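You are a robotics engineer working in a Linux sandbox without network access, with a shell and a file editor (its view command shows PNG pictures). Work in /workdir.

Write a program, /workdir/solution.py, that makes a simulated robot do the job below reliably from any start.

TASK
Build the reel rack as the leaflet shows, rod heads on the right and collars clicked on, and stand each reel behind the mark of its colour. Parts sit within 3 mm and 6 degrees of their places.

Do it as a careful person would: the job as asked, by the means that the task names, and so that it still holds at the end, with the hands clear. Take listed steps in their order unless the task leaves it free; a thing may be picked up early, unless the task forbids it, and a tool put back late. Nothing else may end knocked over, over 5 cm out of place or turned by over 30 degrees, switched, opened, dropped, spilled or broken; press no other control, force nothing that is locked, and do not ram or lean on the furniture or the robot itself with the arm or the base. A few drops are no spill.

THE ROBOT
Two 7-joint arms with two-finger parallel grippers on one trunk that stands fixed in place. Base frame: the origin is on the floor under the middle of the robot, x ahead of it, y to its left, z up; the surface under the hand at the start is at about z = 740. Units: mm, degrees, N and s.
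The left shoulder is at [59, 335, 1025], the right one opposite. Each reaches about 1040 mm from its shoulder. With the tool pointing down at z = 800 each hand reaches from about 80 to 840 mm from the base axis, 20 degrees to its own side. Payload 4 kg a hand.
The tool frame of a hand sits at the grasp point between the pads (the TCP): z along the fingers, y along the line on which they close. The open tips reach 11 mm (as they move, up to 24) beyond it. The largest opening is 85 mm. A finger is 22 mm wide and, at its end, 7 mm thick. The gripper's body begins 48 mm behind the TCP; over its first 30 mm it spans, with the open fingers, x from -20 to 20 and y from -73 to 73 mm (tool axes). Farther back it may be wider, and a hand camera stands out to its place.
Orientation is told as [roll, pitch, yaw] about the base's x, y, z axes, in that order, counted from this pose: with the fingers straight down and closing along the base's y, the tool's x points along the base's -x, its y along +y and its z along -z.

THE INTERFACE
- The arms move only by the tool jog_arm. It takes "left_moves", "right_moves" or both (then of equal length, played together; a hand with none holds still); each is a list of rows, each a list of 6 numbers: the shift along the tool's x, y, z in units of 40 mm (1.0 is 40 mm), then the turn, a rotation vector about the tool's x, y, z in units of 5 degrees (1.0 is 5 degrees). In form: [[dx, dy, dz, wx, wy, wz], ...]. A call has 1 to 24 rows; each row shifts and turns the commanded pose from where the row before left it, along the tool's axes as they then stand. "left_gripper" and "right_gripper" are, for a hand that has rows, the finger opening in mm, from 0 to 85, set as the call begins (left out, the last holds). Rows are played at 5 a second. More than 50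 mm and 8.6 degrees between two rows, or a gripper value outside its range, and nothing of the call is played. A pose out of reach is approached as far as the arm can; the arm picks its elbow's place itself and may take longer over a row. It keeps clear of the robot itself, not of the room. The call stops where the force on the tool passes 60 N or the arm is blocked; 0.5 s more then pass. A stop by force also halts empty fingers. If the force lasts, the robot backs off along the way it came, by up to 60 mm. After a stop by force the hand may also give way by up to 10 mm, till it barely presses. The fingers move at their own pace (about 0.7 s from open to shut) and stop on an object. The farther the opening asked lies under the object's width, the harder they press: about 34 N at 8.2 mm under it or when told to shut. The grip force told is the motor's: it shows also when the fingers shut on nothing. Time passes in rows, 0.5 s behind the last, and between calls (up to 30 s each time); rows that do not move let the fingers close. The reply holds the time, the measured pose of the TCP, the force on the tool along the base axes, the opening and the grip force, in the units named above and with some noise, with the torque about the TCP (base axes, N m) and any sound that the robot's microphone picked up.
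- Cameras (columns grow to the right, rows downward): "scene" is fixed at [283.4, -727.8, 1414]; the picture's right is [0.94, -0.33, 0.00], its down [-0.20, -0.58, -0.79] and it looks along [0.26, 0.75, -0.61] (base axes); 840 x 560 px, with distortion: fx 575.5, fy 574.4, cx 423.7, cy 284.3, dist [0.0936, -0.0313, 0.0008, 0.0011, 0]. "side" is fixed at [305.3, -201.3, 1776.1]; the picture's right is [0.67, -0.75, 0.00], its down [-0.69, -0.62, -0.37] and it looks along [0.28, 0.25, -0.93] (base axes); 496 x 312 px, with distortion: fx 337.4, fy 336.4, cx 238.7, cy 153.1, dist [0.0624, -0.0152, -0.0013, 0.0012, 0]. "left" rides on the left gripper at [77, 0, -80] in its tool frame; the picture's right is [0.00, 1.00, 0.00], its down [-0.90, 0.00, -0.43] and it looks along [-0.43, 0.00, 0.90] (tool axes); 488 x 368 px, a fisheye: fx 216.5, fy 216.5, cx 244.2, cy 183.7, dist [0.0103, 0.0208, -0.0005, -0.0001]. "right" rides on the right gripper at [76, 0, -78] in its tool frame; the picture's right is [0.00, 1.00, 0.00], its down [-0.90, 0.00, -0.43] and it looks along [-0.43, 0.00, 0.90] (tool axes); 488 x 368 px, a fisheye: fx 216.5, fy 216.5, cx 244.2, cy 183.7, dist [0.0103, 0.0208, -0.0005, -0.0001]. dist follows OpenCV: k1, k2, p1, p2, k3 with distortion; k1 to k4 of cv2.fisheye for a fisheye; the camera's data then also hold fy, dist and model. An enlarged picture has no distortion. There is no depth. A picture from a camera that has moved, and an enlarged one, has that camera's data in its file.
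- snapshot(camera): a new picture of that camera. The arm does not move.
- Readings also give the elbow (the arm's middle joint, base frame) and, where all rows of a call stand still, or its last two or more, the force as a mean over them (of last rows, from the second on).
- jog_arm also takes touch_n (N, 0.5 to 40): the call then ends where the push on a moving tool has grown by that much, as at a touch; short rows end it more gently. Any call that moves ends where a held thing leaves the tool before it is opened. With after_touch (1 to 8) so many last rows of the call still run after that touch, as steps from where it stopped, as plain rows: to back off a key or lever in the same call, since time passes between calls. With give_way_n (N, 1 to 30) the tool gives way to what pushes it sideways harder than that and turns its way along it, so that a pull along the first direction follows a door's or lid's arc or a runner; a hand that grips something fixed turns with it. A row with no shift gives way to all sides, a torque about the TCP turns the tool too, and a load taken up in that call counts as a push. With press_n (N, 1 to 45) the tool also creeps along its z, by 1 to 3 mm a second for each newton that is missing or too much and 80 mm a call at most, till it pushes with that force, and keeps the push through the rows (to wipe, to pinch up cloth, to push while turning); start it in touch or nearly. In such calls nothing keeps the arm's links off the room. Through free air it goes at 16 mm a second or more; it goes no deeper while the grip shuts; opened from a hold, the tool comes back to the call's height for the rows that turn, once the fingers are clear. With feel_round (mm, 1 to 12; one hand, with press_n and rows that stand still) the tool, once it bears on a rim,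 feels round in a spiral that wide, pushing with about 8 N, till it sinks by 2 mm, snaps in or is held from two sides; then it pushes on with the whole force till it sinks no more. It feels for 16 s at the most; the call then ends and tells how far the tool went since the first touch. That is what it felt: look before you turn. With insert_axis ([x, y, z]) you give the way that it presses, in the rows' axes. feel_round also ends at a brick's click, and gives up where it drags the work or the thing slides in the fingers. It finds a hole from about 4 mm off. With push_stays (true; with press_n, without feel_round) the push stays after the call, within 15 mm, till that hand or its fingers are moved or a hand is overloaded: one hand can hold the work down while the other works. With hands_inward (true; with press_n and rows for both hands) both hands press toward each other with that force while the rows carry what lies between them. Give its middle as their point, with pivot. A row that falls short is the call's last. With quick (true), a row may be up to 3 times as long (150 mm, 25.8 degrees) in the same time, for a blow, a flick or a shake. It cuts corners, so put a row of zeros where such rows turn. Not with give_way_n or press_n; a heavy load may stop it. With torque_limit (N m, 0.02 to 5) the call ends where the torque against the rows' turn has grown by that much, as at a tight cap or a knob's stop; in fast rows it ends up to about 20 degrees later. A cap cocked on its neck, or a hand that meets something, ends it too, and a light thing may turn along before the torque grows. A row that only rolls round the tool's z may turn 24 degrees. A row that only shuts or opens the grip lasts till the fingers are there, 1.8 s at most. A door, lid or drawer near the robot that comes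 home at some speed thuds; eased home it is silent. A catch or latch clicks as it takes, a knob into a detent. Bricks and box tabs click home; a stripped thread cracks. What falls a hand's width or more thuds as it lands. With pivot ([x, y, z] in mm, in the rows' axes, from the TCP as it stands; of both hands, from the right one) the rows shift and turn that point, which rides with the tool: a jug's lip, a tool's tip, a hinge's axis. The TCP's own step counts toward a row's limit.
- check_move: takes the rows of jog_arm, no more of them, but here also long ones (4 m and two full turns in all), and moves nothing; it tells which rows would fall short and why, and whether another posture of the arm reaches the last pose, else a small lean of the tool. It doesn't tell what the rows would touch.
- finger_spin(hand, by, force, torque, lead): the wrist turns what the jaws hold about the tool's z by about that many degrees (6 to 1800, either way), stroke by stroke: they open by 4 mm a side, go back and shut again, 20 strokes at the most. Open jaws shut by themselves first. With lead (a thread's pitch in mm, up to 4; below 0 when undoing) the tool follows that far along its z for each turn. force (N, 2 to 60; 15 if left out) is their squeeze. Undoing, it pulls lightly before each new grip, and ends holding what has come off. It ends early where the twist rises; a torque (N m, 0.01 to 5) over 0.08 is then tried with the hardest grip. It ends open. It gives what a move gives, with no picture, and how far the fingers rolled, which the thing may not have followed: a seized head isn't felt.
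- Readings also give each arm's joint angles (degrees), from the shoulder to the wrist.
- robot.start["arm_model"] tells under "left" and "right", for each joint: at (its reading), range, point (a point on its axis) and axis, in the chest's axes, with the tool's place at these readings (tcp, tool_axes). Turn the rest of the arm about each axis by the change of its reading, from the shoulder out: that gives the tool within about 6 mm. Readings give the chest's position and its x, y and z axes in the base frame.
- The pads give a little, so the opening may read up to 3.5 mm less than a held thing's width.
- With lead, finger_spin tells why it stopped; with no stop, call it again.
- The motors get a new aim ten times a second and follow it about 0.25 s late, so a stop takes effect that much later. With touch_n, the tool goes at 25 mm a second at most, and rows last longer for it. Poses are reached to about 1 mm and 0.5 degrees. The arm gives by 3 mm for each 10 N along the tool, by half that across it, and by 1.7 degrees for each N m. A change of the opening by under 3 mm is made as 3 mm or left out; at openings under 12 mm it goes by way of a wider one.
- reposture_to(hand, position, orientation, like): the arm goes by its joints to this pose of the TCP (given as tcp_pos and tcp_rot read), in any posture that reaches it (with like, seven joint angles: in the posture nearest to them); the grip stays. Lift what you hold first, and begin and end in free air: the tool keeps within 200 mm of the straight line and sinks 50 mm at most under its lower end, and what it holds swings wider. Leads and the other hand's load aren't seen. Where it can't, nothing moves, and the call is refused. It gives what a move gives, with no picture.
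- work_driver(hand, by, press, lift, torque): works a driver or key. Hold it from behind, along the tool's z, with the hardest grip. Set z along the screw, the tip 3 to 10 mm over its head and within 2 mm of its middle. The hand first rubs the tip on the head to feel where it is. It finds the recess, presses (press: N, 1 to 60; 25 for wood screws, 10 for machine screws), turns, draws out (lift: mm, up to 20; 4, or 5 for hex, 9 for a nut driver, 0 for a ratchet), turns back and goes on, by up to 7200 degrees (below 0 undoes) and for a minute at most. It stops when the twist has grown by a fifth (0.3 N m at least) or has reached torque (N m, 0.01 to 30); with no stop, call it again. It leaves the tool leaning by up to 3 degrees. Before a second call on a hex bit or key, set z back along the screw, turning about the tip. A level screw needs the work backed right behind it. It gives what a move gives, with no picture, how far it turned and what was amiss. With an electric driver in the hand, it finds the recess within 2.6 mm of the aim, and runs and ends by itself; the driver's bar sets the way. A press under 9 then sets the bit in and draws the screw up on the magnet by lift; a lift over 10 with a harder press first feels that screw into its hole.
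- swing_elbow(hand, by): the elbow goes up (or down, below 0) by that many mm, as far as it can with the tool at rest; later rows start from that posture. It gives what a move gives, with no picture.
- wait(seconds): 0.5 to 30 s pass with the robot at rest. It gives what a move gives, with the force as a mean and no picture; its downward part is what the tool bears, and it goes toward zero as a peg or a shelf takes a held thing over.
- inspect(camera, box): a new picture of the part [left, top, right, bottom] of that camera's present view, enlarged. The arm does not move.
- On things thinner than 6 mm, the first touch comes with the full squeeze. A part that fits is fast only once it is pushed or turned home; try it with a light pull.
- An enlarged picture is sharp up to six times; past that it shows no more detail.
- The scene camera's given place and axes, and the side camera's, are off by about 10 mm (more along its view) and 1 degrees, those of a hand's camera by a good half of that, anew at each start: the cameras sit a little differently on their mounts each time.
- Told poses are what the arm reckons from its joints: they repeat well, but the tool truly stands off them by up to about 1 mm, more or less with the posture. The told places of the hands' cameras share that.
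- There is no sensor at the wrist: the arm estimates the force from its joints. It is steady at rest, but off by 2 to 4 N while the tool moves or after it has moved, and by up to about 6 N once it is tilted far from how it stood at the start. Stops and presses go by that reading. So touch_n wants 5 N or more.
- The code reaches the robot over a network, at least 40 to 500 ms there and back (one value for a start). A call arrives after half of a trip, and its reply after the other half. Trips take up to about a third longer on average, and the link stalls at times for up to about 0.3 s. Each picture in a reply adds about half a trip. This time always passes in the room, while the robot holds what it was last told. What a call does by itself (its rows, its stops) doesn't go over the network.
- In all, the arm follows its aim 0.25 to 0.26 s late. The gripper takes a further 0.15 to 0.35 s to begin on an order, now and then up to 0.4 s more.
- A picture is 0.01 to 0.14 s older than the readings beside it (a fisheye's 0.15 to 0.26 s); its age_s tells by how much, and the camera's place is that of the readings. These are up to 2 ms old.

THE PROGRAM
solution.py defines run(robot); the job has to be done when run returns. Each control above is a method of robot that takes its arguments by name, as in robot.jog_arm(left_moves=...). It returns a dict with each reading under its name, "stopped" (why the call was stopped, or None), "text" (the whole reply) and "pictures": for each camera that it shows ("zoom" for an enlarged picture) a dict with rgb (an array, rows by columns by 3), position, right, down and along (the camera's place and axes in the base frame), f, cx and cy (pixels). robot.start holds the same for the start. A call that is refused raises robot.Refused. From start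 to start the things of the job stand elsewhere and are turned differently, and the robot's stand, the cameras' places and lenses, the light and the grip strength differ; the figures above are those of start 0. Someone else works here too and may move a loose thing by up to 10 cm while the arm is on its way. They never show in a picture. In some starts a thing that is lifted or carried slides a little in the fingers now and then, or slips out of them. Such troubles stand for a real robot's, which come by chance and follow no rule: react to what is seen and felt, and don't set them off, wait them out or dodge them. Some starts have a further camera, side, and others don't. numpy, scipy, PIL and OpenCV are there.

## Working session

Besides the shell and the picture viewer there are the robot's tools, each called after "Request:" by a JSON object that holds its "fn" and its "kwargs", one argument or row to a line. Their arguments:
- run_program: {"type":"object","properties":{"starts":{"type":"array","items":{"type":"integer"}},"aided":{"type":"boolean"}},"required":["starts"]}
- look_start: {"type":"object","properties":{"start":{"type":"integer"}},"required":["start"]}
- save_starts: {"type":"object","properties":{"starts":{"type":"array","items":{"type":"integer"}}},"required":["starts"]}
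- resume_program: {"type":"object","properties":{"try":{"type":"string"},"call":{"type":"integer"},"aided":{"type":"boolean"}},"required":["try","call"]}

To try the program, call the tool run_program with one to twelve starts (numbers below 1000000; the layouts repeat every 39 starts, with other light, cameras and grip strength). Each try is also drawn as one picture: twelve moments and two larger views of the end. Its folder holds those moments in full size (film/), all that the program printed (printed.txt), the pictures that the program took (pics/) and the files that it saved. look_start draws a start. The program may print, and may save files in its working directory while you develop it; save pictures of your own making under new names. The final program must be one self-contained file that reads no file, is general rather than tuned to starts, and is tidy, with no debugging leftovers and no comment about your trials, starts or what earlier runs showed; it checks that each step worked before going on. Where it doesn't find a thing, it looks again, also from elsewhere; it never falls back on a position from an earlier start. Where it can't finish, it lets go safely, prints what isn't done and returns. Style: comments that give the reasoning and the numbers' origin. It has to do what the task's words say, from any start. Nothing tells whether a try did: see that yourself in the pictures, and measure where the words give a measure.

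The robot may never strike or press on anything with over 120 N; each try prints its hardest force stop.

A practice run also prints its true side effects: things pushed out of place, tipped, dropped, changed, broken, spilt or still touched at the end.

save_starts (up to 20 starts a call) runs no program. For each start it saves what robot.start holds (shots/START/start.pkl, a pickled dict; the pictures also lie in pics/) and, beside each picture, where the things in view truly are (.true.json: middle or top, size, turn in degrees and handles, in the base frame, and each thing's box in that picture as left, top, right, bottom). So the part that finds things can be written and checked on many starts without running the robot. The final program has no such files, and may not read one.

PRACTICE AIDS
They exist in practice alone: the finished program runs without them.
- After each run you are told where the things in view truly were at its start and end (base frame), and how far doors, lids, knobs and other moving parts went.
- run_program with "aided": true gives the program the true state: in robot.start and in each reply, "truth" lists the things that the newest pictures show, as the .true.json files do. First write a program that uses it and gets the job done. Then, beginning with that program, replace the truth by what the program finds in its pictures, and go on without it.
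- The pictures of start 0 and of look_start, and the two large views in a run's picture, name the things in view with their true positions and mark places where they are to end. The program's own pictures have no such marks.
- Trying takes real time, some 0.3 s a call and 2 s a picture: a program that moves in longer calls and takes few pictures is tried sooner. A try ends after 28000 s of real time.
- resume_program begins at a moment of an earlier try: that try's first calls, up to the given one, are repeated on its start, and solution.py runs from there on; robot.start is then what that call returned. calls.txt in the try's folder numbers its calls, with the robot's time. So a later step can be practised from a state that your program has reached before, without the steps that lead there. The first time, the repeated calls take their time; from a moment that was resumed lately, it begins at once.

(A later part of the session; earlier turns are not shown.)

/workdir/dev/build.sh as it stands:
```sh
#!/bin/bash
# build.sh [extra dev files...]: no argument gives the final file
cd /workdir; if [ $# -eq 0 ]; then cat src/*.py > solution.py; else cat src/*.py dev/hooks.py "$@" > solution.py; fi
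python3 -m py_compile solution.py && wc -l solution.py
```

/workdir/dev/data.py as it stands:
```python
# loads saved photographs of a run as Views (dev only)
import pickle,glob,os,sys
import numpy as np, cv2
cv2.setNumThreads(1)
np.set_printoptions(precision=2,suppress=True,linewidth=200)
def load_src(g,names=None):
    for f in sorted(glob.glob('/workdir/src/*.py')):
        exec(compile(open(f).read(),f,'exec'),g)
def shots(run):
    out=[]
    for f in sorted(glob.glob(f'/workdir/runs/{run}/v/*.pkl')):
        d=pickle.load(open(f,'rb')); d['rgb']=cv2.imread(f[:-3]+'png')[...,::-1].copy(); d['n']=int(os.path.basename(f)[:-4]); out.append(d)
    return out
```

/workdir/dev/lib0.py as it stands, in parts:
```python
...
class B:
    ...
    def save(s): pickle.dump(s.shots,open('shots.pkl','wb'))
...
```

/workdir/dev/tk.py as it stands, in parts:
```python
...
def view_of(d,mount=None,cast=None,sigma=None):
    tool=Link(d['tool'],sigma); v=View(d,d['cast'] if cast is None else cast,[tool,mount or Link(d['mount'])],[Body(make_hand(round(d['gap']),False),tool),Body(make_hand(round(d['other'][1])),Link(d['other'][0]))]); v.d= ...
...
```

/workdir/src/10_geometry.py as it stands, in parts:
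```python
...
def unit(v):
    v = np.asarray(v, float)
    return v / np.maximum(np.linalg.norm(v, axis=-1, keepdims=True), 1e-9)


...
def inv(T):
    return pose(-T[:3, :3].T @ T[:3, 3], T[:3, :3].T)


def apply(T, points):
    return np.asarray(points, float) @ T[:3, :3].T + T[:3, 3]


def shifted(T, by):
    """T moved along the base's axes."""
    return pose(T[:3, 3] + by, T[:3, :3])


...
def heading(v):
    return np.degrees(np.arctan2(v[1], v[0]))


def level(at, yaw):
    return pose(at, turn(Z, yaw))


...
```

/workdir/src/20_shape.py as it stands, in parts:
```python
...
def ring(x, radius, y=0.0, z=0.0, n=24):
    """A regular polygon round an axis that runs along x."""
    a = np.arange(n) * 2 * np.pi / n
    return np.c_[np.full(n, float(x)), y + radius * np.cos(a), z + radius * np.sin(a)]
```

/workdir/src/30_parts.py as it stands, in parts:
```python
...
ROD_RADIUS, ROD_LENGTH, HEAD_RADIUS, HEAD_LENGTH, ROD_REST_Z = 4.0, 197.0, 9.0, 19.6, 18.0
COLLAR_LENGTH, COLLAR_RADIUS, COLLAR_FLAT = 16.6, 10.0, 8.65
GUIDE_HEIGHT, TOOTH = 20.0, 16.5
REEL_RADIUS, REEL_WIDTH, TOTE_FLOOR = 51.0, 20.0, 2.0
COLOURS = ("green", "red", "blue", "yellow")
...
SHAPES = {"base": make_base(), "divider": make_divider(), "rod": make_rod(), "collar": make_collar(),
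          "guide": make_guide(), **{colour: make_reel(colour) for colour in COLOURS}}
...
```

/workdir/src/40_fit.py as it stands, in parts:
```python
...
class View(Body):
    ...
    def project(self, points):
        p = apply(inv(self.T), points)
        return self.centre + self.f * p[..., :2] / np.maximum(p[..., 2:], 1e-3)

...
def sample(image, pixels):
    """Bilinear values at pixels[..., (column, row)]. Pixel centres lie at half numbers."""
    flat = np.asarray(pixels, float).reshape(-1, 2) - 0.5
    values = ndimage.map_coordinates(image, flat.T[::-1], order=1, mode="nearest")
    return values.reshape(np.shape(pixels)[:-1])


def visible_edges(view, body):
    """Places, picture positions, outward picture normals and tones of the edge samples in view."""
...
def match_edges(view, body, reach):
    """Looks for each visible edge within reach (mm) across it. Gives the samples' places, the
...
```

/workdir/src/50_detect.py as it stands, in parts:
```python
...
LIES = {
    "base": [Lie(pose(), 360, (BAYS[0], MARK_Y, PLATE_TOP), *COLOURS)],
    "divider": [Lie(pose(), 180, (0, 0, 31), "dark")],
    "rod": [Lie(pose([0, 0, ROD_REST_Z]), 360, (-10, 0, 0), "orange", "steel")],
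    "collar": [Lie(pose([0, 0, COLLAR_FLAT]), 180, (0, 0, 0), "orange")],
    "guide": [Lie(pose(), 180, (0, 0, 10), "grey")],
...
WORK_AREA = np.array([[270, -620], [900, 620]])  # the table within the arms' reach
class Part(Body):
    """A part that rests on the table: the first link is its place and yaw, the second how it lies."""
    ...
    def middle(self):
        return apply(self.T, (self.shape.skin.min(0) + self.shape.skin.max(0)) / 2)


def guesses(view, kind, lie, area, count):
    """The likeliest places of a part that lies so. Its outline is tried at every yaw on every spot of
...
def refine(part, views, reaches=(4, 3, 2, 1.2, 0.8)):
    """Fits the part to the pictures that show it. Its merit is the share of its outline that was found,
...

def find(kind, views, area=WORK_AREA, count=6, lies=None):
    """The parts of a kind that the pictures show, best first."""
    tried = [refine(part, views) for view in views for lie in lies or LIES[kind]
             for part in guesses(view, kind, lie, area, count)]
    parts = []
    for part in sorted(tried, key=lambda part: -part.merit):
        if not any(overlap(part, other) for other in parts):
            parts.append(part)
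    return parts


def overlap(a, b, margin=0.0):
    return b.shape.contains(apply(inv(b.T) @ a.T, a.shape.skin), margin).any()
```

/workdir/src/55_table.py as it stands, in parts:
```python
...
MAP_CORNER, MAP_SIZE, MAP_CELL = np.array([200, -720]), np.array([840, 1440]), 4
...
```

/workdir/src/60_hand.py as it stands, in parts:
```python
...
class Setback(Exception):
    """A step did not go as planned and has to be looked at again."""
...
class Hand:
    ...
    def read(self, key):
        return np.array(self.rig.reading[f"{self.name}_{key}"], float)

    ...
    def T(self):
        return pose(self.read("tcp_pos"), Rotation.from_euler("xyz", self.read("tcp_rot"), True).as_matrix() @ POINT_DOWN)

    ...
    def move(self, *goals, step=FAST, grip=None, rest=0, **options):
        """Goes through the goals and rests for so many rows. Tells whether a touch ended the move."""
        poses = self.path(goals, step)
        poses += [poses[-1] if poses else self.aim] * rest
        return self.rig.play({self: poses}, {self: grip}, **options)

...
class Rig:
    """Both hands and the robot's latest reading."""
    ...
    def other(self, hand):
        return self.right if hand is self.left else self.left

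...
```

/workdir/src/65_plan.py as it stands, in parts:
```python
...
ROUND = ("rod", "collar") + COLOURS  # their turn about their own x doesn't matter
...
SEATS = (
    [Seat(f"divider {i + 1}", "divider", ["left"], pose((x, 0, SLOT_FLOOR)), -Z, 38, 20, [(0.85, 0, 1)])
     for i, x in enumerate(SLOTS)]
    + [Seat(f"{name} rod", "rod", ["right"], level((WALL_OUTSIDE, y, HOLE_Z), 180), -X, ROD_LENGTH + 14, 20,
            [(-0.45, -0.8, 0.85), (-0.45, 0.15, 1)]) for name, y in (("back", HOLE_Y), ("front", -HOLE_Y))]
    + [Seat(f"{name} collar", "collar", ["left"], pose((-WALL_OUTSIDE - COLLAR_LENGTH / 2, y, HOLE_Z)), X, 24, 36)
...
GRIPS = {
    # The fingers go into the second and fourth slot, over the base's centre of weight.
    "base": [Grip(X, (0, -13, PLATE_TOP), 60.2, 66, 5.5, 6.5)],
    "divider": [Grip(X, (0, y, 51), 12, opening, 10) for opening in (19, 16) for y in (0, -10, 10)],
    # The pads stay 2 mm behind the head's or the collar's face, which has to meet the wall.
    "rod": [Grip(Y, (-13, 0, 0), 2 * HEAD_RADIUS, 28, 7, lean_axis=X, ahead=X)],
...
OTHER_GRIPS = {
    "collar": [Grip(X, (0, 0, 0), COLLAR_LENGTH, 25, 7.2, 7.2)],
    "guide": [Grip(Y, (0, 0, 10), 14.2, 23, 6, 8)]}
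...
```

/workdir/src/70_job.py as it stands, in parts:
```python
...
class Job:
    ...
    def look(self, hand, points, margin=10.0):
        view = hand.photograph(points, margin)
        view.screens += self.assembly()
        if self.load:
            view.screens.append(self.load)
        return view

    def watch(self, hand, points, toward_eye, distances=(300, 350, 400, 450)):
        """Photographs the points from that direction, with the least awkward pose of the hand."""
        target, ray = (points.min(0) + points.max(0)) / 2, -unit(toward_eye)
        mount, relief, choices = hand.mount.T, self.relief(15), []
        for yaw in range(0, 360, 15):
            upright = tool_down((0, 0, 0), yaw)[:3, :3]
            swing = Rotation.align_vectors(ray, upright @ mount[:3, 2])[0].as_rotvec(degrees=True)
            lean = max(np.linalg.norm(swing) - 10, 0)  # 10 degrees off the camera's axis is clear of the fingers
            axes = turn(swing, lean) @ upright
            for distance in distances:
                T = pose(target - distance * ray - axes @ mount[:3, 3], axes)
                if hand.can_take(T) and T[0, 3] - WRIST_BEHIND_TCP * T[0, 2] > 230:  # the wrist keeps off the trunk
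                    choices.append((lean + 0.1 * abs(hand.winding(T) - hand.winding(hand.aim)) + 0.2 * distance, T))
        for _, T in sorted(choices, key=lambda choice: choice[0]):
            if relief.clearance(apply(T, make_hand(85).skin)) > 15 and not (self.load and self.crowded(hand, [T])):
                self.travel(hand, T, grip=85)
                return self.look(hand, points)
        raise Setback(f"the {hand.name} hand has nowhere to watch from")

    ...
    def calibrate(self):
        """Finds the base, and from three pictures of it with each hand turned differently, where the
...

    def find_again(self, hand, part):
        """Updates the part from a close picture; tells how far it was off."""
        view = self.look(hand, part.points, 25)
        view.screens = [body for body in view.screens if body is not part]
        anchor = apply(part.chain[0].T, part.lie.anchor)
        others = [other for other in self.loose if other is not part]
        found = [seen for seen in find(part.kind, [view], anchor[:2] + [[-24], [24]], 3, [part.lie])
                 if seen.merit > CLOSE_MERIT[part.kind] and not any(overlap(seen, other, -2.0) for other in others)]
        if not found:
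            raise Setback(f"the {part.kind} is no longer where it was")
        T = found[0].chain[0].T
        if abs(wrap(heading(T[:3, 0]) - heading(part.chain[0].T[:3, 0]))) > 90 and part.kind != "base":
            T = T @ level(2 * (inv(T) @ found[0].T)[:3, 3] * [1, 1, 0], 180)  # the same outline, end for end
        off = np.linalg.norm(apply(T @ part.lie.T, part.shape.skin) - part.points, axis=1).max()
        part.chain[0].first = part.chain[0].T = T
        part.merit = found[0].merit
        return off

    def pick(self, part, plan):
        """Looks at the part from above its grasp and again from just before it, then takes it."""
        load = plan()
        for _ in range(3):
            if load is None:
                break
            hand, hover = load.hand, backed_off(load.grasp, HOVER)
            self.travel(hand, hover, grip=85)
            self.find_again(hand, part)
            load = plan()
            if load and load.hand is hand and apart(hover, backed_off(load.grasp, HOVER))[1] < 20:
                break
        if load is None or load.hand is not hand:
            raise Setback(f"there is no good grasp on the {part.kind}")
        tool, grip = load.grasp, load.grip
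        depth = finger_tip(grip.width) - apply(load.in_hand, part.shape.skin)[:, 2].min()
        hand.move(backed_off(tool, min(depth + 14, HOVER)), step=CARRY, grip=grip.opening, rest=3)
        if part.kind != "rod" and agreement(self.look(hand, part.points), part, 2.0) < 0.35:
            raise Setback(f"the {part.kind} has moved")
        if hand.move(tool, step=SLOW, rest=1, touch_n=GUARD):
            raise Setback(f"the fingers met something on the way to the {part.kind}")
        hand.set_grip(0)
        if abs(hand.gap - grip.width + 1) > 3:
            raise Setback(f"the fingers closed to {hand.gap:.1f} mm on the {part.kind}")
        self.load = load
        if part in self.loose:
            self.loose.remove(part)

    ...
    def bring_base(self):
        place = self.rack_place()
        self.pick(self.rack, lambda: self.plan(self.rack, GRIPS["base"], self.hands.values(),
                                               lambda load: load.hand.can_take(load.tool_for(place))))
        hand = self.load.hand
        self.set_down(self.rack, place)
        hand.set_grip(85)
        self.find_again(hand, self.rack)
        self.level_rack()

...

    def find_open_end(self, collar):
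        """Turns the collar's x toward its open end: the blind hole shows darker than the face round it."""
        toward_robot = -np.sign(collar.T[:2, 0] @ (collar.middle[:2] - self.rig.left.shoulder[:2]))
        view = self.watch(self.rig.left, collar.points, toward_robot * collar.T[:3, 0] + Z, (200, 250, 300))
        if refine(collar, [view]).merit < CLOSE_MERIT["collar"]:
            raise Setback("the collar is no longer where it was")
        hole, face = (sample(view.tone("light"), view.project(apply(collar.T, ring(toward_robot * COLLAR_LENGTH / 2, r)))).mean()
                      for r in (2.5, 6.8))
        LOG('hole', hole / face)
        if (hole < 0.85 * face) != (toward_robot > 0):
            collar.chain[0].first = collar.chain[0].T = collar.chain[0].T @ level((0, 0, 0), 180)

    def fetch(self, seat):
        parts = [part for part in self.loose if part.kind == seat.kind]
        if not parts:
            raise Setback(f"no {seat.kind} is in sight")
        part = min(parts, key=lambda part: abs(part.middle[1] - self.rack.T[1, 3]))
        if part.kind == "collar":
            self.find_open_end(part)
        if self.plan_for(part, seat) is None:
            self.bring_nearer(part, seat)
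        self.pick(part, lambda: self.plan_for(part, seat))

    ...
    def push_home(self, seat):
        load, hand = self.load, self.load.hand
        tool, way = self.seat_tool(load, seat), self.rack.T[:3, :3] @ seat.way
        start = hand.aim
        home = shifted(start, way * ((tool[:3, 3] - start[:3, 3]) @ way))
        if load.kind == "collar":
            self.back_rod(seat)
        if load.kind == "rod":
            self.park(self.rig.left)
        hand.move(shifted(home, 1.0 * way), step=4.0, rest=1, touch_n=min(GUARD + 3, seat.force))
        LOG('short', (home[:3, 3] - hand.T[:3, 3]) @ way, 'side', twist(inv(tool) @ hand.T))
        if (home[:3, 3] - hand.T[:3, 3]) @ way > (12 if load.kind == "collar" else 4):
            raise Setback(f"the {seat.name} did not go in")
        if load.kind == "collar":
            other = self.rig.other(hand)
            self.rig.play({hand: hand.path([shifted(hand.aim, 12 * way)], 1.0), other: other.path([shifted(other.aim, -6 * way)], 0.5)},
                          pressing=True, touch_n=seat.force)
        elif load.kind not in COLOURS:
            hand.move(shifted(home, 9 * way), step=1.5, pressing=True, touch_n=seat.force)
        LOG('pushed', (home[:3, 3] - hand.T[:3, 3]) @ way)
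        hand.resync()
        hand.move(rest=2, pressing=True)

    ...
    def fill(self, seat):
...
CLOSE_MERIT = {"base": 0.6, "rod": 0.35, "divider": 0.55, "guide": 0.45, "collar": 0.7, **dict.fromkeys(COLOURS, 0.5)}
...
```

```bash
cd /workdir && cat > dev/hooks.py <<'E'


# ---- development hooks (never part of the final file) ----
import pickle as _pk, time as _tm, os as _os, traceback as _tb, sys as _sys, glob as _gl
_os.environ['OMP_NUM_THREADS']='1'; cv2.setNumThreads(1)
np.set_printoptions(precision=2,suppress=True,linewidth=200)
_log=open('log.txt','w',buffering=1); _state=dict(n=0,truth={},rig=None,pic=None,tr=None)
def LOG(*a):
    r=_state['rig']; print('[%d %.0fs]'%(_state['n'],r.reading.get('t',0) if r else 0),*a,file=_log)
_call=Rig.call
def _where():
    f=_sys._getframe(2); names=[]
    while f and f.f_code.co_name!='run':
        if f.f_code.co_name not in('play','move','attempt','_photo2','photograph','look','<lambda>','<listcomp>','_fa2'): names.append(f.f_code.co_name)
        f=f.f_back
    return '/'.join(names[:2][::-1])
def _call2(self,control,**k):
    _state['rig']=self; r=_call(self,control,**k); _state['n']+=1
    if control=='inspect': _state['pic']=r['pictures']['zoom']; _state['tr']=r.get('truth')
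    else:
        hs=[h for h in('left','right') if h+'_moves' in k or k.get('hand')==h] or ['left','right']
        LOG('MOVE' if control=='jog_arm' else control,_where(),' '.join('%s=%s'%(a.replace('left_','').replace('right_',''),len(b) if 'moves' in a else b) for a,b in k.items()),*['%s %s %s F%s g%.1f/%.0f q%s'%(h[0],r[h+'_tcp_pos'],r[h+'_tcp_rot'],r[h+'_force'],r[h+'_finger_gap'],r[h+'_grasp_force'],[round(x) for x in r[h+'_joint angles']]) for h in hs if h+'_tcp_pos' in r],
            (r['stopped'] or '')[:140])
        for l in r['text'].split('\n'):
            if l and not l.startswith(('chest','t:','stopped','truth','left joints','right joints',*[h+'_'+k for h in('left','right') for k in('tcp','force','moment','finger','grasp','joint','elbow','mean')])): LOG('TEXT',l)
    return r
Rig.call=_call2
_photo=Hand.photograph
def _photo2(self,*a,**k):
    v=_photo(self,*a,**k)
    tag='/'.join(_sys._getframe(i).f_code.co_name for i in (3,2,1)); v.n=_state['n']
    d=dict(_state['pic'],tool=v.chain[0].T.copy(),mount=self.mount.T.copy(),cast=self.cast,gap=self.gap,hand=self.name,tag=tag,truth=_state['tr'],other=(self.rig.other(self).T,self.rig.other(self).gap))
    j=_state.get('job')
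    if j is not None:
        d['rack']=j.rack.T if j.rack else None; d['load']=(j.load.kind,j.load.hand.name,j.load.T) if j.load else None; d['fitted']=list(j.fitted)
    d.pop('rgb'); _os.makedirs('v',exist_ok=True); _pk.dump(d,open('v/%03d.pkl'%_state['n'],'wb')); cv2.imwrite('v/%03d.png'%_state['n'],_state['pic']['rgb'][...,::-1])
    LOG('photo',self.name,tag,'f=%d'%d['f']); return v
Hand.photograph=_photo2
def TRUE(word,near):
    tr=[t for t in (_state['tr'] or []) if word in t['name']]
    t=min(tr,key=lambda t:np.linalg.norm(t['centre']-near),default=None)
    return t and (t['centre'],t.get('yaw'),t.get('tilt'))
def DRAW(views,bodies):
    for v in views:
        im=(255*np.clip(v.rgb/1.5,0,1)**.7).astype('u1')[...,::-1].copy()
        for b in bodies:
            _,px,n,_=visible_edges(v,b); _,_,m,c,sc=match_edges(v,b,1.0)
            for p,mm,cc,s in zip(px,m,c,sc): cv2.circle(im,(int(p[0]),int(p[1])),1,(0,255,0) if cc>.2 and abs(mm)<max(1.5,.5*s) else (255,0,255),-1)
        _os.makedirs('o',exist_ok=True); cv2.imwrite('o/%03d.jpg'%v.n,im)
_ag=agreement
def agreement(view,body,tolerance=0.5):
    a=_ag(view,body,tolerance)
    if tolerance>1: LOG('second look',getattr(body,'kind',''),'%.2f'%a)
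    return a
def _named():
    g=globals(); t={('class',k):v for k,v in g.items() if isinstance(v,type) and v.__module__==Job.__module__}
    t.update({('shape',k):v for k,v in SHAPES.items()})
    t.update({('lie',k,i):l for k,v in LIES.items() for i,l in enumerate(v)})
    t.update({('grip',k,i):l for k,v in GRIPS.items() for i,l in enumerate(v)})
    t.update({('ogrip',k,i):l for k,v in OTHER_GRIPS.items() for i,l in enumerate(v)})
    t.update({('seat',s.name):s for s in SEATS})
    return t
def SAVE(job,name=''):
    ids={id(v):k for k,v in _named().items()}; ids[id(job.rig.robot)]=('robot',)
    class P(_pk.Pickler):
        def persistent_id(self,o): return ids.get(id(o))
    _os.makedirs('st',exist_ok=True)
    with open('st/%03d_t%.1f.pkl'%(_state['n'],job.rig.reading['t']),'wb') as f:
        c=job.clutter; job.clutter=c[::MAP_CELL,::MAP_CELL].copy(); P(f).dump(dict(job=job,n=_state['n'])); job.clutter=c
    LOG('SAVED',name)
def RESUME(robot):
    """the state named in /workdir/tmp/resume_START (a path), if this is a resumed try"""
    if 'arm_model' in robot.start and robot.start['t']==0: return None
    path=open('/workdir/tmp/resume_%s'%_os.getcwd().split('start')[-1]).read().strip()
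    t=_named(); t[('robot',)]=robot
    class U(_pk.Unpickler):
        def persistent_load(self,k): return t[k]
    d=U(open(path,'rb')).load(); job=d['job']; _state['n']=d['n']; _state['rig']=job.rig
    job.clutter=job.clutter.repeat(MAP_CELL,0).repeat(MAP_CELL,1)
    LOG('RESUMED',path,'t then',job.rig.reading['t'],'now',robot.start.get('t'))
    return job
E
cat > dev/exp_job.py <<'E'
def run(robot):
    job=RESUME(robot)
    try:
        if job is None:
            job=_state['job']=Job(robot)
            job.calibrate(); LOG('parts',[(p.kind,*p.middle[:2].round().tolist(),round(float(p.merit),2)) for p in job.loose])
            job.bring_base()
        _state['job']=job
        for seat in SEATS:
            if seat.name not in job.fitted:
                SAVE(job); LOG('=====',seat.name); job.fill(seat)
        print('done')
    except Exception as e:
        LOG(_tb.format_exc()); print('FAIL',_state['n'],repr(e)[:200])
    print('cpu %.0f'%_tm.process_time())
E
cat > dev/brief.sh <<'E'
#!/bin/bash
# brief.sh RUN [regex]: the log without the moves
grep -av "\] photo\|\] MOVE\|SAVED\|^  " /workdir/runs/$1/log.txt | sed -E 's/np.float(64|32)//g; s/([0-9]\.[0-9]{2})[0-9]+/\1/g; s/  +/ /g' | grep -aE "${2:-.}" | cut -c1-${W:-170}
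E
cat > dev/res.sh <<'E'
#!/bin/bash
# res.sh RUN CALL: the next resumed try of that start loads the state saved at that call
ls /workdir/runs/$1/st/$(printf %03d $2)_* > /workdir/tmp/resume_${1##*start}; cat /workdir/tmp/resume_${1##*start}
E
chmod +x dev/*.sh
cat > dev/dbg2.py <<'E'
from tk import *
S={d['n']:d for d in shots('009_start4')}
def seam(view,T):
    out=[]
    for side in (-1,1):
        eye=apply(inv(T),view.T[:3,3])
        pts=[]
        c=ring(0,COLLAR_RADIUS,n=6)
        for a,b in zip(c,np.roll(c,-1,0)):
            if unit(a+b)@unit(eye)>0.4: pts.append(np.linspace(a,b,12)[2:-2])
        pts=np.vstack(pts)
        xs=side*3.25+np.arange(-1.6,1.61,0.2)
        prof=np.array([sample(view.tone('light'),view.project(apply(T,pts+x*X))).mean() for x in xs])
        dip=((prof[:-8]+prof[8:])/2-prof[4:-4])/prof.mean()
        out.append((dip.max(),xs[4:-4][dip.argmax()]))
    return np.array(out).ravel()
for n,c in [(220,(752,-16)),(222,(752,-16)),(224,(752,-16)),(233,(491,100))]:
    v=view_of(S[n]); area=np.array(c)+[[-24],[24]]
    g=guesses(v,'collar',LIES['collar'][0],area,1)[0]
    r=[refine(Part('collar',g.lie,g.chain[0].T@level((0,0,0),a)),[v]) for a in range(0,180,30)]
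    print(n,[(round(heading(p.T[:3,0])),round(float(p.merit),2)) for p in r])
    p=max(r,key=lambda p:p.merit); print(p.middle,seam(v,p.T).round(3).tolist())
E
cd dev && python3 dbg2.py
```

```text
220 [(73, 1.0), (73, 1.0), (136, 0.33), (175, 0.45), (-171, 0.34), (-107, 1.0)]
[750.91 -17.6  747.95] [0.008, -3.65, 0.106, 3.65]
222 [(72, 1.0), (73, 1.0), (156, 0.52), (166, 0.59), (167, 0.59), (-108, 1.0)]
[751.75 -16.08 748.83] [0.002, -2.45, 0.111, 3.45]
224 [(72, 1.0), (72, 1.0), (156, 0.31), (163, 0.39), (172, 0.36), (-108, 1.0)]
[751.74 -15.86 749.34] [0.005, -2.45, 0.143, 3.45]
233 [(-10, 0.53), (23, 0.36), (89, 1.0), (90, 1.0), (90, 1.0), (168, 0.53)]
[490.55  98.7  748.18] [0.001, -2.65, 0.108, 3.45]
```

```bash
cd /workdir && python3 - <<'E'
import re
p='src/50_detect.py'; s=open(p).read()
s=s.replace('''def find(kind, views, area=WORK_AREA, count=6, lies=None):
    """The parts of a kind that the pictures show, best first."""
    tried = [refine(part, views) for view in views for lie in lies or LIES[kind]
             for part in guesses(view, kind, lie, area, count)]
''','''def find(kind, views, area=WORK_AREA, count=6, lies=None, turns=(0,)):
    """The parts of a kind that the pictures show, best first. Each guess is fitted from the given turns."""
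    tried = [refine(Part(kind, lie, guess.chain[0].T @ level((0, 0, 0), yaw)), views)
             for view in views for lie in lies or LIES[kind] for guess in guesses(view, kind, lie, area, count) for yaw in turns]
''')
s+='''

def seam_depth(view, T):
    """How much darker than the sides round it a close picture shows the seam of a collar at T."""
    corners, eye = ring(0, COLLAR_RADIUS, n=6), apply(inv(T), view.T[:3, 3])
    line = np.vstack([np.linspace(a, b, 12)[2:-2] for a, b in zip(corners, np.roll(corners, -1, 0))
                      if unit(a + b) @ unit(eye * [0, 1, 1]) > 0.4])
    lines = line + np.outer(COLLAR_SEAM + np.arange(-1.6, 1.7, 0.2), X)[:, None]
    light = sample(view.tone("light"), view.project(apply(T, lines))).mean(1)
    return ((light[:-8] + light[8:]) / 2 - light[4:-4]).max() / light.mean()
'''
open(p,'w').write(s)
p='src/30_parts.py'; s=open(p).read()
s=s.replace("COLLAR_LENGTH, COLLAR_RADIUS, COLLAR_FLAT = 16.6, 10.0, 8.65","COLLAR_LENGTH, COLLAR_RADIUS, COLLAR_FLAT = 16.6, 10.0, 8.65\nCOLLAR_SEAM = -3.45                            # a fine line round the collar, nearer to its closed end")
open(p,'w').write(s)
p='src/70_job.py'; s=open(p).read()
a=s.index("    def find_again"); b=s.index("    def pick")
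s=s[:a]+'''    def find_again(self, part, view):
        """Updates the part from a close picture."""
        view.screens = [body for body in view.screens if body is not part]
        anchor = apply(part.chain[0].T, part.lie.anchor)
        others = [other for other in self.loose if other is not part]
        turns = (0, 45, 90, 135) if part.kind == "collar" else (0,)  # its outline is nearly round
        found = [seen for seen in find(part.kind, [view], anchor[:2] + [[-24], [24]], 3, [part.lie], turns)
                 if seen.merit > CLOSE_MERIT[part.kind] and not any(overlap(seen, other, -2.0) for other in others)]
        if not found:
            raise Setback(f"the {part.kind} is no longer where it was")
        T = found[0].chain[0].T
        if part.kind == "collar":
            LOG('seam', [seam_depth(view, P @ part.lie.T) for P in (T, T @ level((0, 0, 0), 180))])
            T = max((T, T @ level((0, 0, 0), 180)), key=lambda P: seam_depth(view, P @ part.lie.T))
        part.chain[0].first = part.chain[0].T = T
        LOG('find_again', part.kind, 'merit', found[0].merit, part.middle, 'yaw', heading(part.T[:3, 0]), 'true', TRUE(part.kind, part.middle))
        DRAW([view], [part])

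'''+s[b:]
s=s.replace("            self.find_again(hand, part)\n","            self.find_again(part, self.look(hand, part.points, 25))\n")
s=s.replace("        self.find_again(hand, self.rack)\n","        self.find_again(self.rack, self.look(hand, self.rack.points, 25))\n")
a=s.index("    def find_open_end"); b=s.index("    def fetch")
s=s[:a]+s[b:]
s=s.replace("            self.find_open_end(part)\n","""            self.find_again(part, self.watch(self.rig.left, part.points, Z, (190, 240, 300), 25))\n""")
s=s.replace("toward_eye, distances=(300, 350, 400, 450)):","toward_eye, distances=(300, 350, 400, 450), margin=10.0):").replace("                return self.look(hand, points)\n","                return self.look(hand, points, margin)\n")
s=s.replace("        elif load.kind not in COLOURS:\n","        elif load.kind not in ROUND:\n")
s=s.replace("hand.move(shifted(home, 1.0 * way), step=4.0","hand.move(shifted(home, 1.5 * way), step=4.0")
open(p,'w').write(s)
E
dev/build.sh dev/exp_job.py
```

```text
1482 solution.py
```

Request:
{"fn": "run_program", "kwargs": {
  "starts": [4,0,2,5],
  "aided": true
}}

```text
start 4: the program ran to its end; ended at 70 s after 25 calls; force stops 0; side effects: none; picture: runs/010_start4/film.png
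truly, at the start (base frame, mm): reel rack base middle [512.0, 116.0, 763.0], turned -76.0 degrees; black divider middle [557.0, 432.0, 771.0], turned -90.0 degrees; black divider middle [490.0, 389.0, 771.0], turned -76.0 degrees; black divider middle [542.0, 334.0, 771.0], turned -86.0 degrees; black divider middle [451.0, 301.0, 771.0], turned -88.0 degrees; black divider middle [540.0, 270.0, 771.0], turned -88.0 degrees; steel rod middle [605.0, -137.0, 758.0], turned 33.0 degrees; steel rod middle [646.0, -108.0, 758.0], turned 33.0 degrees; grey tape guide middle [669.0, 102.0, 750.0], turned -101.0 degrees; blue reel middle [720.0, 426.0, 793.0], turned 30.0 degrees; yellow reel middle [714.0, 376.0, 793.0], turned 30.0 degrees; red reel middle [709.0, 325.0, 793.0], turned 30.0 degrees; green reel middle [703.0, 275.0, 793.0], turned 30.0 degrees; orange collar middle [730.0, 142.0, 749.0], turned 83.0 degrees; orange collar middle [752.0, -16.0, 749.0], turned 56.0 degrees; blue servo middle [507.0, 537.0, 757.0], turned -93.0 degrees
truly, at the end (base frame, mm): reel rack base middle [434.0, 110.0, 763.0], turned -79.0 degrees; black divider middle [557.0, 432.0, 771.0], turned -90.0 degrees; black divider middle [490.0, 389.0, 771.0], turned -76.0 degrees; black divider middle [542.0, 334.0, 771.0], turned -86.0 degrees; black divider middle [451.0, 301.0, 771.0], turned -88.0 degrees; black divider middle [540.0, 270.0, 771.0], turned -88.0 degrees; steel rod middle [605.0, -137.0, 758.0], turned 33.0 degrees; steel rod middle [646.0, -108.0, 758.0], turned 33.0 degrees; grey tape guide middle [669.0, 102.0, 750.0], turned -101.0 degrees; blue reel middle [720.0, 426.0, 793.0], turned 30.0 degrees; yellow reel middle [714.0, 376.0, 793.0], turned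 30.0 degrees; red reel middle [709.0, 325.0, 793.0], turned 30.0 degrees; green reel middle [703.0, 275.0, 793.0], turned 30.0 degrees; orange collar middle [730.0, 142.0, 749.0], turned 83.0 degrees; orange collar middle [752.0, -16.0, 749.0], turned 56.0 degrees; rod rest middle [626.0, -123.0, 750.0], turned -55.0 degrees
FAIL 25 Setback('the base has moved')
cpu 23

start 0: the program ran to its end; ended at 352 s after 186 calls; force stops 0; side effects: rack rod0 is still touched; picture: runs/010_start0/film.png
truly, at the start (base frame, mm): reel rack base middle [461.0, -59.0, 763.0], turned 34.0 degrees; black divider middle [560.0, 359.0, 771.0], turned -59.0 degrees; black divider middle [401.0, 211.0, 771.0], turned -76.0 degrees; black divider middle [396.0, 125.0, 771.0], turned -70.0 degrees; black divider middle [535.0, 210.0, 771.0], turned -117.0 degrees; black divider middle [546.0, 101.0, 771.0], turned -68.0 degrees; steel rod middle [538.0, -313.0, 758.0], turned 24.0 degrees; steel rod middle [583.0, -291.0, 758.0], turned 24.0 degrees; grey tape guide middle [640.0, -14.0, 750.0], turned -79.0 degrees; blue reel middle [695.0, 312.0, 793.0], turned 42.0 degrees; yellow reel middle [700.0, 261.0, 793.0], turned 42.0 degrees; red reel middle [705.0, 211.0, 793.0], turned 42.0 degrees; green reel middle [710.0, 160.0, 793.0], turned 42.0 degrees; orange collar middle [703.0, 92.0, 749.0], turned 94.0 degrees; orange collar middle [723.0, 31.0, 749.0], turned 61.0 degrees; blue servo middle [507.0, 437.0, 757.0], turned -93.0 degrees
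truly, at the end (base frame, mm): reel rack base middle [403.0, -100.0, 763.0], turned -90.0 degrees; black divider middle [419.0, -174.0, 781.0], turned -90.0 degrees; black divider middle [419.0, -138.0, 781.0], turned -90.0 degrees; black divider middle [420.0, -64.0, 781.0], turned -90.0 degrees; black divider middle [420.0, -101.0, 781.0], turned -90.0 degrees; black divider middle [420.0, -28.0, 781.0], turned -90.0 degrees; steel rod middle [384.0, -316.0, 774.0], turned 6.0 degrees; steel rod middle [453.0, -104.0, 773.0], turned 180.0 degrees; grey tape guide middle [640.0, -14.0, 750.0], turned -79.0 degrees; blue reel middle [695.0, 312.0, 793.0], turned 42.0 degrees; yellow reel middle [700.0, 261.0, 793.0], turned 42.0 degrees; red reel middle [705.0, 211.0, 793.0], turned 42.0 degrees; green reel middle [710.0, 160.0, 793.0], turned 42.0 degrees; orange collar middle [703.0, 92.0, 749.0], turned 94.0 degrees; orange collar middle [723.0, 31.0, 749.0], turned 61.0 degrees; rod rest middle [561.0, -302.0, 750.0], turned -64.0 degrees
FAIL 186 Setback('the left hand has nowhere to watch from')
cpu 31

start 2: the program ran to its end; ended at 163 s after 71 calls; force stops 0; side effects: rack wall3 is still touched; picture: runs/010_start2/film.png
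truly, at the start (base frame, mm): reel rack base middle [461.0, -56.0, 763.0], turned 77.0 degrees; black divider middle [496.0, 322.0, 771.0], turned -82.0 degrees; black divider middle [514.0, 282.0, 771.0], turned -87.0 degrees; black divider middle [525.0, 243.0, 771.0], turned -91.0 degrees; black divider middle [534.0, 213.0, 771.0], turned -91.0 degrees; black divider middle [426.0, 120.0, 771.0], turned -80.0 degrees; steel rod middle [609.0, -295.0, 758.0], turned -26.0 degrees; steel rod middle [655.0, -315.0, 758.0], turned -26.0 degrees; grey tape guide middle [655.0, -64.0, 750.0], turned 66.0 degrees; blue reel middle [664.0, 279.0, 793.0], turned 48.0 degrees; yellow reel middle [674.0, 229.0, 793.0], turned 48.0 degrees; red reel middle [684.0, 180.0, 793.0], turned 48.0 degrees; green reel middle [694.0, 130.0, 793.0], turned 48.0 degrees; orange collar middle [672.0, 44.0, 749.0], turned 62.0 degrees; orange collar middle [633.0, 61.0, 749.0], turned 82.0 degrees; blue servo middle [507.0, 437.0, 757.0], turned -93.0 degrees
truly, at the end (base frame, mm): reel rack base middle [402.0, -109.0, 763.0], turned -90.0 degrees; black divider middle [496.0, 322.0, 771.0], turned -82.0 degrees; black divider middle [514.0, 282.0, 771.0], turned -87.0 degrees; black divider middle [525.0, 243.0, 771.0], turned -91.0 degrees; black divider middle [418.0, -57.0, 804.0], turned -90.0 degrees; black divider middle [418.0, -64.0, 764.0], turned 117.0 degrees; steel rod middle [609.0, -295.0, 758.0], turned -26.0 degrees; steel rod middle [655.0, -315.0, 758.0], turned -26.0 degrees; grey tape guide middle [655.0, -64.0, 750.0], turned 66.0 degrees; blue reel middle [664.0, 279.0, 793.0], turned 48.0 degrees; yellow reel middle [674.0, 229.0, 793.0], turned 48.0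 degrees; red reel middle [684.0, 180.0, 793.0], turned 48.0 degrees; green reel middle [694.0, 130.0, 793.0], turned 48.0 degrees; orange collar middle [672.0, 44.0, 749.0], turned 62.0 degrees; orange collar middle [633.0, 61.0, 749.0], turned 82.0 degrees; rod rest middle [632.0, -306.0, 750.0], turned -114.0 degrees
FAIL 71 Setback('the divider 2 is not in the fingers as it was')
cpu 27

start 5: the program ran to its end; ended at 360 s after 186 calls; force stops 0; side effects: rack rod1 is still touched; picture: runs/010_start5/film.png
truly, at the start (base frame, mm): reel rack base middle [475.0, -104.0, 763.0], turned -108.0 degrees; black divider middle [517.0, 282.0, 771.0], turned -80.0 degrees; black divider middle [576.0, 237.0, 771.0], turned -86.0 degrees; black divider middle [453.0, 64.0, 771.0], turned -62.0 degrees; black divider middle [476.0, 163.0, 771.0], turned -115.0 degrees; black divider middle [594.0, 41.0, 771.0], turned -80.0 degrees; steel rod middle [697.0, -305.0, 758.0], turned -4.0 degrees; steel rod middle [747.0, -307.0, 758.0], turned -4.0 degrees; grey tape guide middle [626.0, -127.0, 750.0], turned 85.0 degrees; blue reel middle [744.0, 287.0, 793.0], turned 25.0 degrees; yellow reel middle [734.0, 237.0, 793.0], turned 25.0 degrees; red reel middle [724.0, 187.0, 793.0], turned 25.0 degrees; green reel middle [715.0, 137.0, 793.0], turned 25.0 degrees; orange collar middle [781.0, 18.0, 749.0], turned 79.0 degrees; orange collar middle [728.0, 50.0, 749.0], turned 41.0 degrees; blue servo middle [561.0, 555.0, 757.0], turned -86.0 degrees
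truly, at the end (base frame, mm): reel rack base middle [405.0, -100.0, 763.0], turned -90.0 degrees; black divider middle [422.0, -174.0, 781.0], turned -90.0 degrees; black divider middle [422.0, -137.0, 781.0], turned -90.0 degrees; black divider middle [422.0, -64.0, 781.0], turned -90.0 degrees; black divider middle [422.0, -100.0, 781.0], turned -90.0 degrees; black divider middle [422.0, -27.0, 781.0], turned -90.0 degrees; steel rod middle [456.0, -104.0, 773.0], turned -180.0 degrees; steel rod middle [386.0, -316.0, 776.0], turned -27.0 degrees; grey tape guide middle [626.0, -127.0, 750.0], turned 85.0 degrees; blue reel middle [744.0, 287.0, 793.0], turned 25.0 degrees; yellow reel middle [734.0, 237.0, 793.0], turned 25.0 degrees; red reel middle [724.0, 187.0, 793.0], turned 25.0 degrees; green reel middle [715.0, 137.0, 793.0], turned 25.0 degrees; orange collar middle [781.0, 18.0, 749.0], turned 79.0 degrees; orange collar middle [728.0, 50.0, 749.0], turned 41.0 degrees; blue servo middle [560.0, 443.0, 757.0], turned -81.0 degrees
FAIL 186 Setback('the left hand has nowhere to watch from')
cpu 29
```

```bash
cd /workdir; sed -n '/=====/,$p' runs/010_start2/log.txt | grep -av "^  \|SAVED" | sed -E 's/ q\[[^]]*\]//g' | cut -c1-230
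```

```text
[35 94s] ===== divider 1
[36 98s] MOVE pick/travel moves=15 gripper=85.0 l [426.5, 118.6, 909.7] [-0.1, -0.1, -170.1] F[0.8, 0.1, 0.0] g85.2/0 
[37 98s] photo left pick/look/_photo2 f=729
[37 98s] find_again divider merit 0.9009009009009009 [425.7  119.56 770.74] yaw 100.07695000943144 true ([426.0, 120.0, 771.0], -80.0, 0)
[38 101s] MOVE fetch/pick moves=6 gripper=19.0 l [426.0, 120.5, 839.3] [-0.3, -0.1, -169.9] F[1.0, -0.2, 1.6] g18.4/0 
[39 101s] photo left pick/look/_photo2 f=671
[39 101s] second look divider 1.00
[40 104s] MOVE fetch/pick touch_n=9.0 moves=8 l [425.6, 120.1, 804.3] [-0.4, -0.1, -169.9] F[0.5, 0.8, 2.3] g18.4/0 
[41 106s] MOVE pick/set_grip moves=1 gripper=0.0 l [425.7, 120.2, 804.5] [0.1, 0.0, -169.9] F[0.8, 1.4, 2.1] g12.0/38 
[42 109s] MOVE travel/park moves=11 r [400.3, -430.8, 1020.0] [0.0, 0.3, -75.6] F[0.1, -0.7, -1.1] g85.2/0 
[43 112s] MOVE line_up/travel moves=13 l [419.0, -25.3, 852.6] [0.0, 0.1, -179.9] F[-0.9, -0.2, 1.2] g12.0/38 
[44 112s] photo left line_up/look/_photo2 f=443
[45 119s] MOVE watch/travel moves=24 gripper=85.0 r [417.7, -185.8, 968.9] [-1.6, -4.5, 105.1] F[0.1, -0.5, -0.6] g85.2/0 
[46 120s] MOVE watch/travel moves=3 gripper=85.0 r [419.2, -165.4, 965.4] [-0.2, -5.3, 90.1] F[0.0, -0.3, -1.5] g85.2/0 
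[47 120s] photo right watch/look/_photo2 f=932
[47 120s] line_up divider 1 [1.   0.92 0.6  0.96] slide [ 0.1   0.3  -1.69 -0.32  0.1   0.  ] rack [ 1.12  0.02  0.18 -0.01  0.05  0.02]
[48 122s] MOVE line_up/settle moves=2 l [418.9, -26.9, 851.1] [-0.3, 0.0, 179.8] F[0.9, 0.0, 0.5] g12.0/37 
[49 124s] MOVE line_up/settle moves=2 l [420.1, -26.4, 852.1] [-0.3, -0.1, 179.8] F[0.3, -0.4, 0.3] g12.0/38 
[50 125s] MOVE line_up/settle moves=2 l [419.0, -26.6, 851.0] [-0.3, -0.1, 179.8] F[1.1, -0.7, 0.5] g12.0/38 
[51 126s] MOVE line_up/settle moves=2 l [419.3, -27.1, 851.9] [-0.6, -0.2, -179.8] F[-0.2, 0.9, -0.1] g12.0/38 
[52 130s] MOVE fill/push_home touch_n=12.0 moves=11 l [419.4, -27.1, 814.4] [-0.5, 0.0, -179.8] F[1.1, 1.5, 7.1] g12.0/38 
[52 130s] short 0.6539668271380482 side [ 0.07  0.36 -0.66  0.13  0.12 -0.26]
[53 132s] MOVE fill/push_home touch_n=20 moves=6 l [419.7, -27.4, 814.4] [-0.6, 0.0, -179.9] F[-2.2, 5.2, 22.0] g12.0/38 
[53 132s] pushed 0.6542625915879423
[54 133s] MOVE fill/push_home moves=2 l [419.8, -27.5, 814.4] [-0.5, 0.0, -179.9] F[-2.0, 5.2, 21.5] g12.0/38 
[55 135s] MOVE release/set_grip moves=1 gripper=19.0 l [419.8, -27.3, 814.4] [-0.4, 0.0, -180.0] F[1.8, 1.2, 2.3] g18.8/0 
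[56 137s] MOVE fill/release moves=3 l [419.7, -26.9, 829.0] [-0.4, 0.0, -179.9] F[1.2, 1.8, -0.9] g18.8/0 
[57 138s] MOVE fill/release moves=3 l [419.9, -28.0, 908.9] [-0.4, -0.4, -179.9] F[1.0, 0.3, 0.2] g18.8/0 
[58 140s] MOVE confirm/set_grip moves=1 gripper=85.0 l [420.0, -27.8, 908.4] [-0.5, -0.4, -179.9] F[1.3, 0.4, 0.0] g85.2/0 
[59 140s] photo left confirm/look/_photo2 f=514
[60 140s] photo right confirm/look/_photo2 f=1062
[60 140s] confirm divider 1 [0.99 1.   0.74 0.88] [-1.15 -0.16 -1.06 -1.13 -0.14  1.49] rack [ 0.15 -0.01  0.11  0.01  0.03 -0.01]
[60 140s] ===== divider 2
[61 144s] MOVE pick/travel moves=7 gripper=85.0 l [533.9, 213.0, 910.4] [0.1, -0.2, 179.5] F[0.4, -0.4, -0.6] g85.2/0 
[62 144s] photo left pick/look/_photo2 f=730
[62 144s] find_again divider merit 1.0 [533.54 212.86 770.77] yaw 89.38564219202429 true ([534.0, 213.0, 771.0], -91.0, 0)
[63 147s] MOVE fetch/pick moves=6 gripper=19.0 l [533.1, 212.7, 840.2] [-0.1, 0.1, 179.4] F[0.4, 0.7, 1.1] g19.6/0 
[64 147s] photo left pick/look/_photo2 f=676
[64 147s] second look divider 1.00
[65 150s] MOVE fetch/pick touch_n=9.0 moves=9 l [533.7, 213.0, 804.8] [-0.1, 0.0, 179.4] F[0.4, 1.9, 1.9] g19.6/0 
[66 152s] MOVE pick/set_grip moves=1 gripper=0.0 l [533.9, 212.9, 805.1] [-0.1, 0.1, 179.4] F[0.6, 2.1, 1.9] g12.0/38 
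[67 154s] MOVE travel/park moves=8 r [400.7, -430.3, 1020.2] [-0.1, -0.1, 49.3] F[0.4, 0.3, -1.8] g85.2/0 
[68 159s] MOVE line_up/travel moves=19 l [420.4, -59.5, 857.0] [-1.1, 0.2, -179.9] F[0.2, 6.9, 9.4] g15.2/38 
[69 159s] photo left line_up/look/_photo2 f=451
[70 162s] MOVE watch/travel moves=7 gripper=85.0 r [421.4, -198.5, 969.8] [-0.1, -5.2, 90.0] F[-0.5, -0.9, 0.3] g85.2/0 
[71 162s] photo right watch/look/_photo2 f=924
[71 162s] line_up divider 2 [0.3  0.82 0.23 0.17] slide [ 1.25 -1.79  6.62  1.03  1.4  -0.08] rack [ 1.12 -1.1   0.01 -0.07  0.07 -0.06]
[71 162s] Traceback (most recent call last):
<run_path>.Setback: the divider 2 is not in the fingers as it was
```

View /workdir/runs/010_start2/film.png

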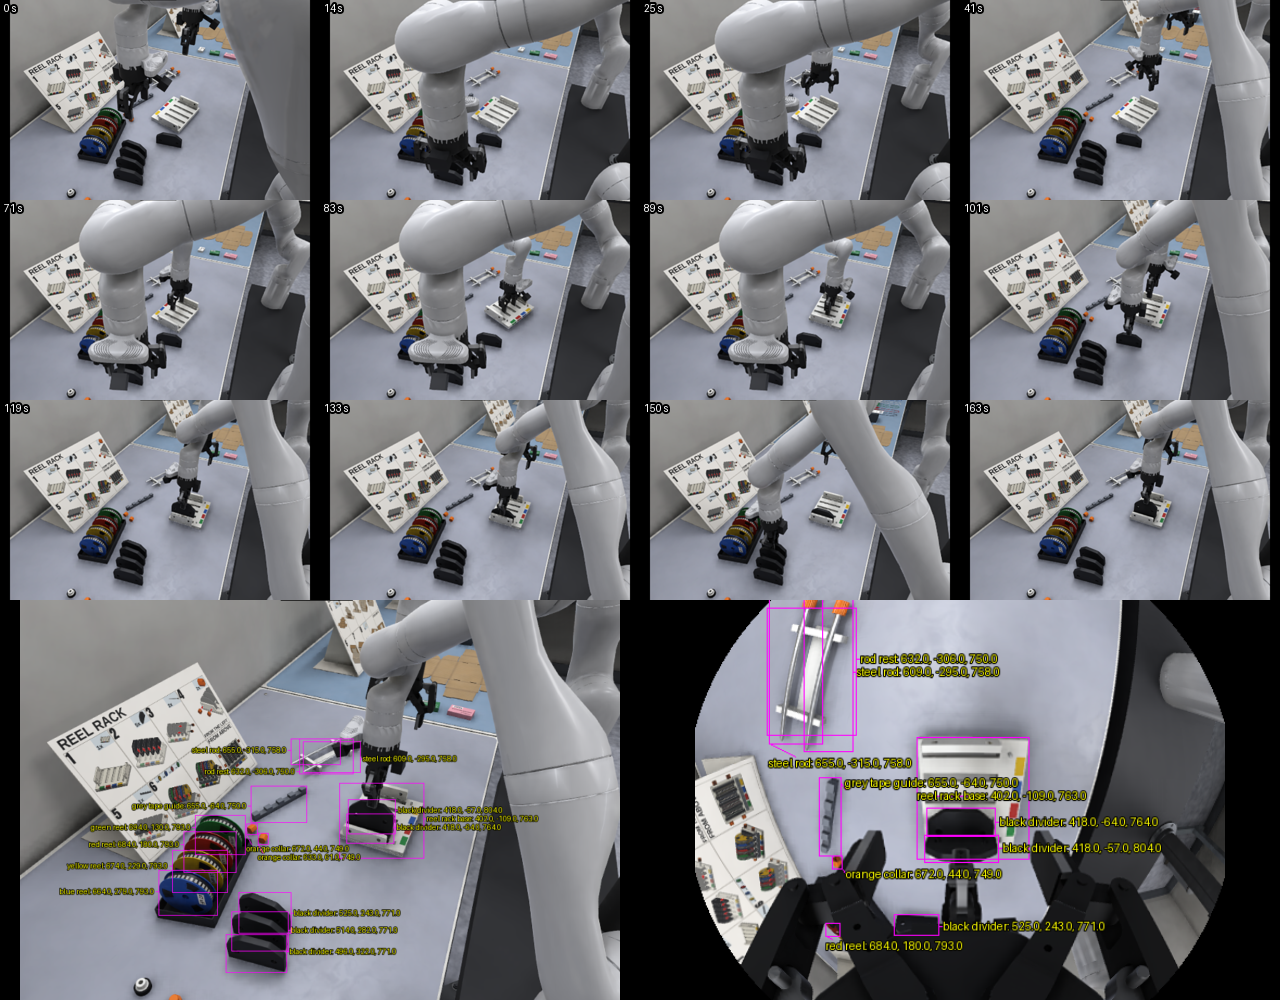

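```bash
cd /workdir && cat > dev/m.py <<'E'
#!/usr/bin/env python3
# m.py RUN item... : montage of v/NNN.png (number) or o/NNN.jpg (oNNN) or film/ (fN) into tmp/m.png
import sys,glob
from PIL import Image
run=sys.argv[1]; fs=[]
for a in sys.argv[2:]:
    r=run
    if ':' in a: r,a=a.split(':')
    b='/workdir/runs/'+r
    fs.append(glob.glob(b+'/o/%03d.jpg'%int(a[1:]))[0] if a[0]=='o' else glob.glob(b+'/film/%02d_*'%int(a[1:]))[0] if a[0]=='f' else b+'/v/%03d.png'%int(a))
cols=1 if len(fs)==1 else 2 if len(fs) in(2,4) else 3 if len(fs)<10 else 4; w=488 if cols<3 else 420 if cols==3 else 320
if len(fs)==1: w=800
M=Image.new('RGB',(w*cols,w*((len(fs)+cols-1)//cols)))
for i,f in enumerate(fs):
    im=Image.open(f).convert('RGB'); k=w/max(im.size); M.paste(im.resize((int(im.size[0]*k),int(im.size[1]*k)),Image.LANCZOS),((i%cols)*w,(i//cols)*w))
M.save('/workdir/tmp/m.png')
E
chmod +x dev/m.py; dev/m.py 010_start2 44 47 69 71; python3 - <<'E'
import pickle
for n in (60,64,69,71):
    d=pickle.load(open(f'/workdir/runs/010_start2/v/{n:03d}.pkl','rb')); print(n,[t for t in d['truth'] if 'divider' in t['name'] and t['centre'][1]<100 or 'base' in t['name']])
E
```

```text
60 [{'name': 'reel rack base', 'centre': [403.0, -100.0, 763.0], 'size': [186.0, 149.0, 46.0], 'yaw': -90.0, 'tilt': 0, 'foot_top_z': [740.0, 786.0]}, {'name': 'black divider', 'centre': [420.0, -27.0, 781.0], 'size': [12.0, 104.0, 62.0], 'yaw': -90.0, 'tilt': 0, 'foot_top_z': [750.0, 812.0]}]
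64 [{'name': 'reel rack base', 'centre': [403.0, -100.0, 763.0], 'size': [186.0, 149.0, 46.0], 'yaw': -90.0, 'tilt': 0, 'foot_top_z': [740.0, 786.0]}, {'name': 'black divider', 'centre': [420.0, -27.0, 781.0], 'size': [12.0, 104.0, 62.0], 'yaw': -90.0, 'tilt': 0, 'foot_top_z': [750.0, 812.0]}]
69 [{'name': 'reel rack base', 'centre': [402.0, -109.0, 763.0], 'size': [186.0, 149.0, 46.0], 'yaw': -90.0, 'tilt': 0, 'foot_top_z': [740.0, 786.0]}, {'name': 'black divider', 'centre': [419.0, -46.0, 813.0], 'size': [12.0, 104.0, 62.0], 'yaw': -90.0, 'tilt': 32, 'foot_top_z': [782.0, 845.0]}, {'name': 'black divider', 'centre': [419.0, -46.0, 781.0], 'size': [12.0, 104.0, 62.0], 'yaw': -90.0, 'tilt': 23, 'foot_top_z': [751.0, 812.0]}]
71 [{'name': 'reel rack base', 'centre': [402.0, -109.0, 763.0], 'size': [186.0, 149.0, 46.0], 'yaw': -90.0, 'tilt': 0, 'foot_top_z': [740.0, 786.0]}, {'name': 'black divider', 'centre': [418.0, -57.0, 804.0], 'size': [12.0, 104.0, 62.0], 'yaw': -90.0, 'tilt': 14, 'foot_top_z': [770.0, 837.0]}, {'name': 'black divider', 'centre': [418.0, -64.0, 764.0], 'size': [12.0, 104.0, 62.0], 'yaw': 91.0, 'tilt': 90, 'foot_top_z': [758.0, 770.0]}]
```

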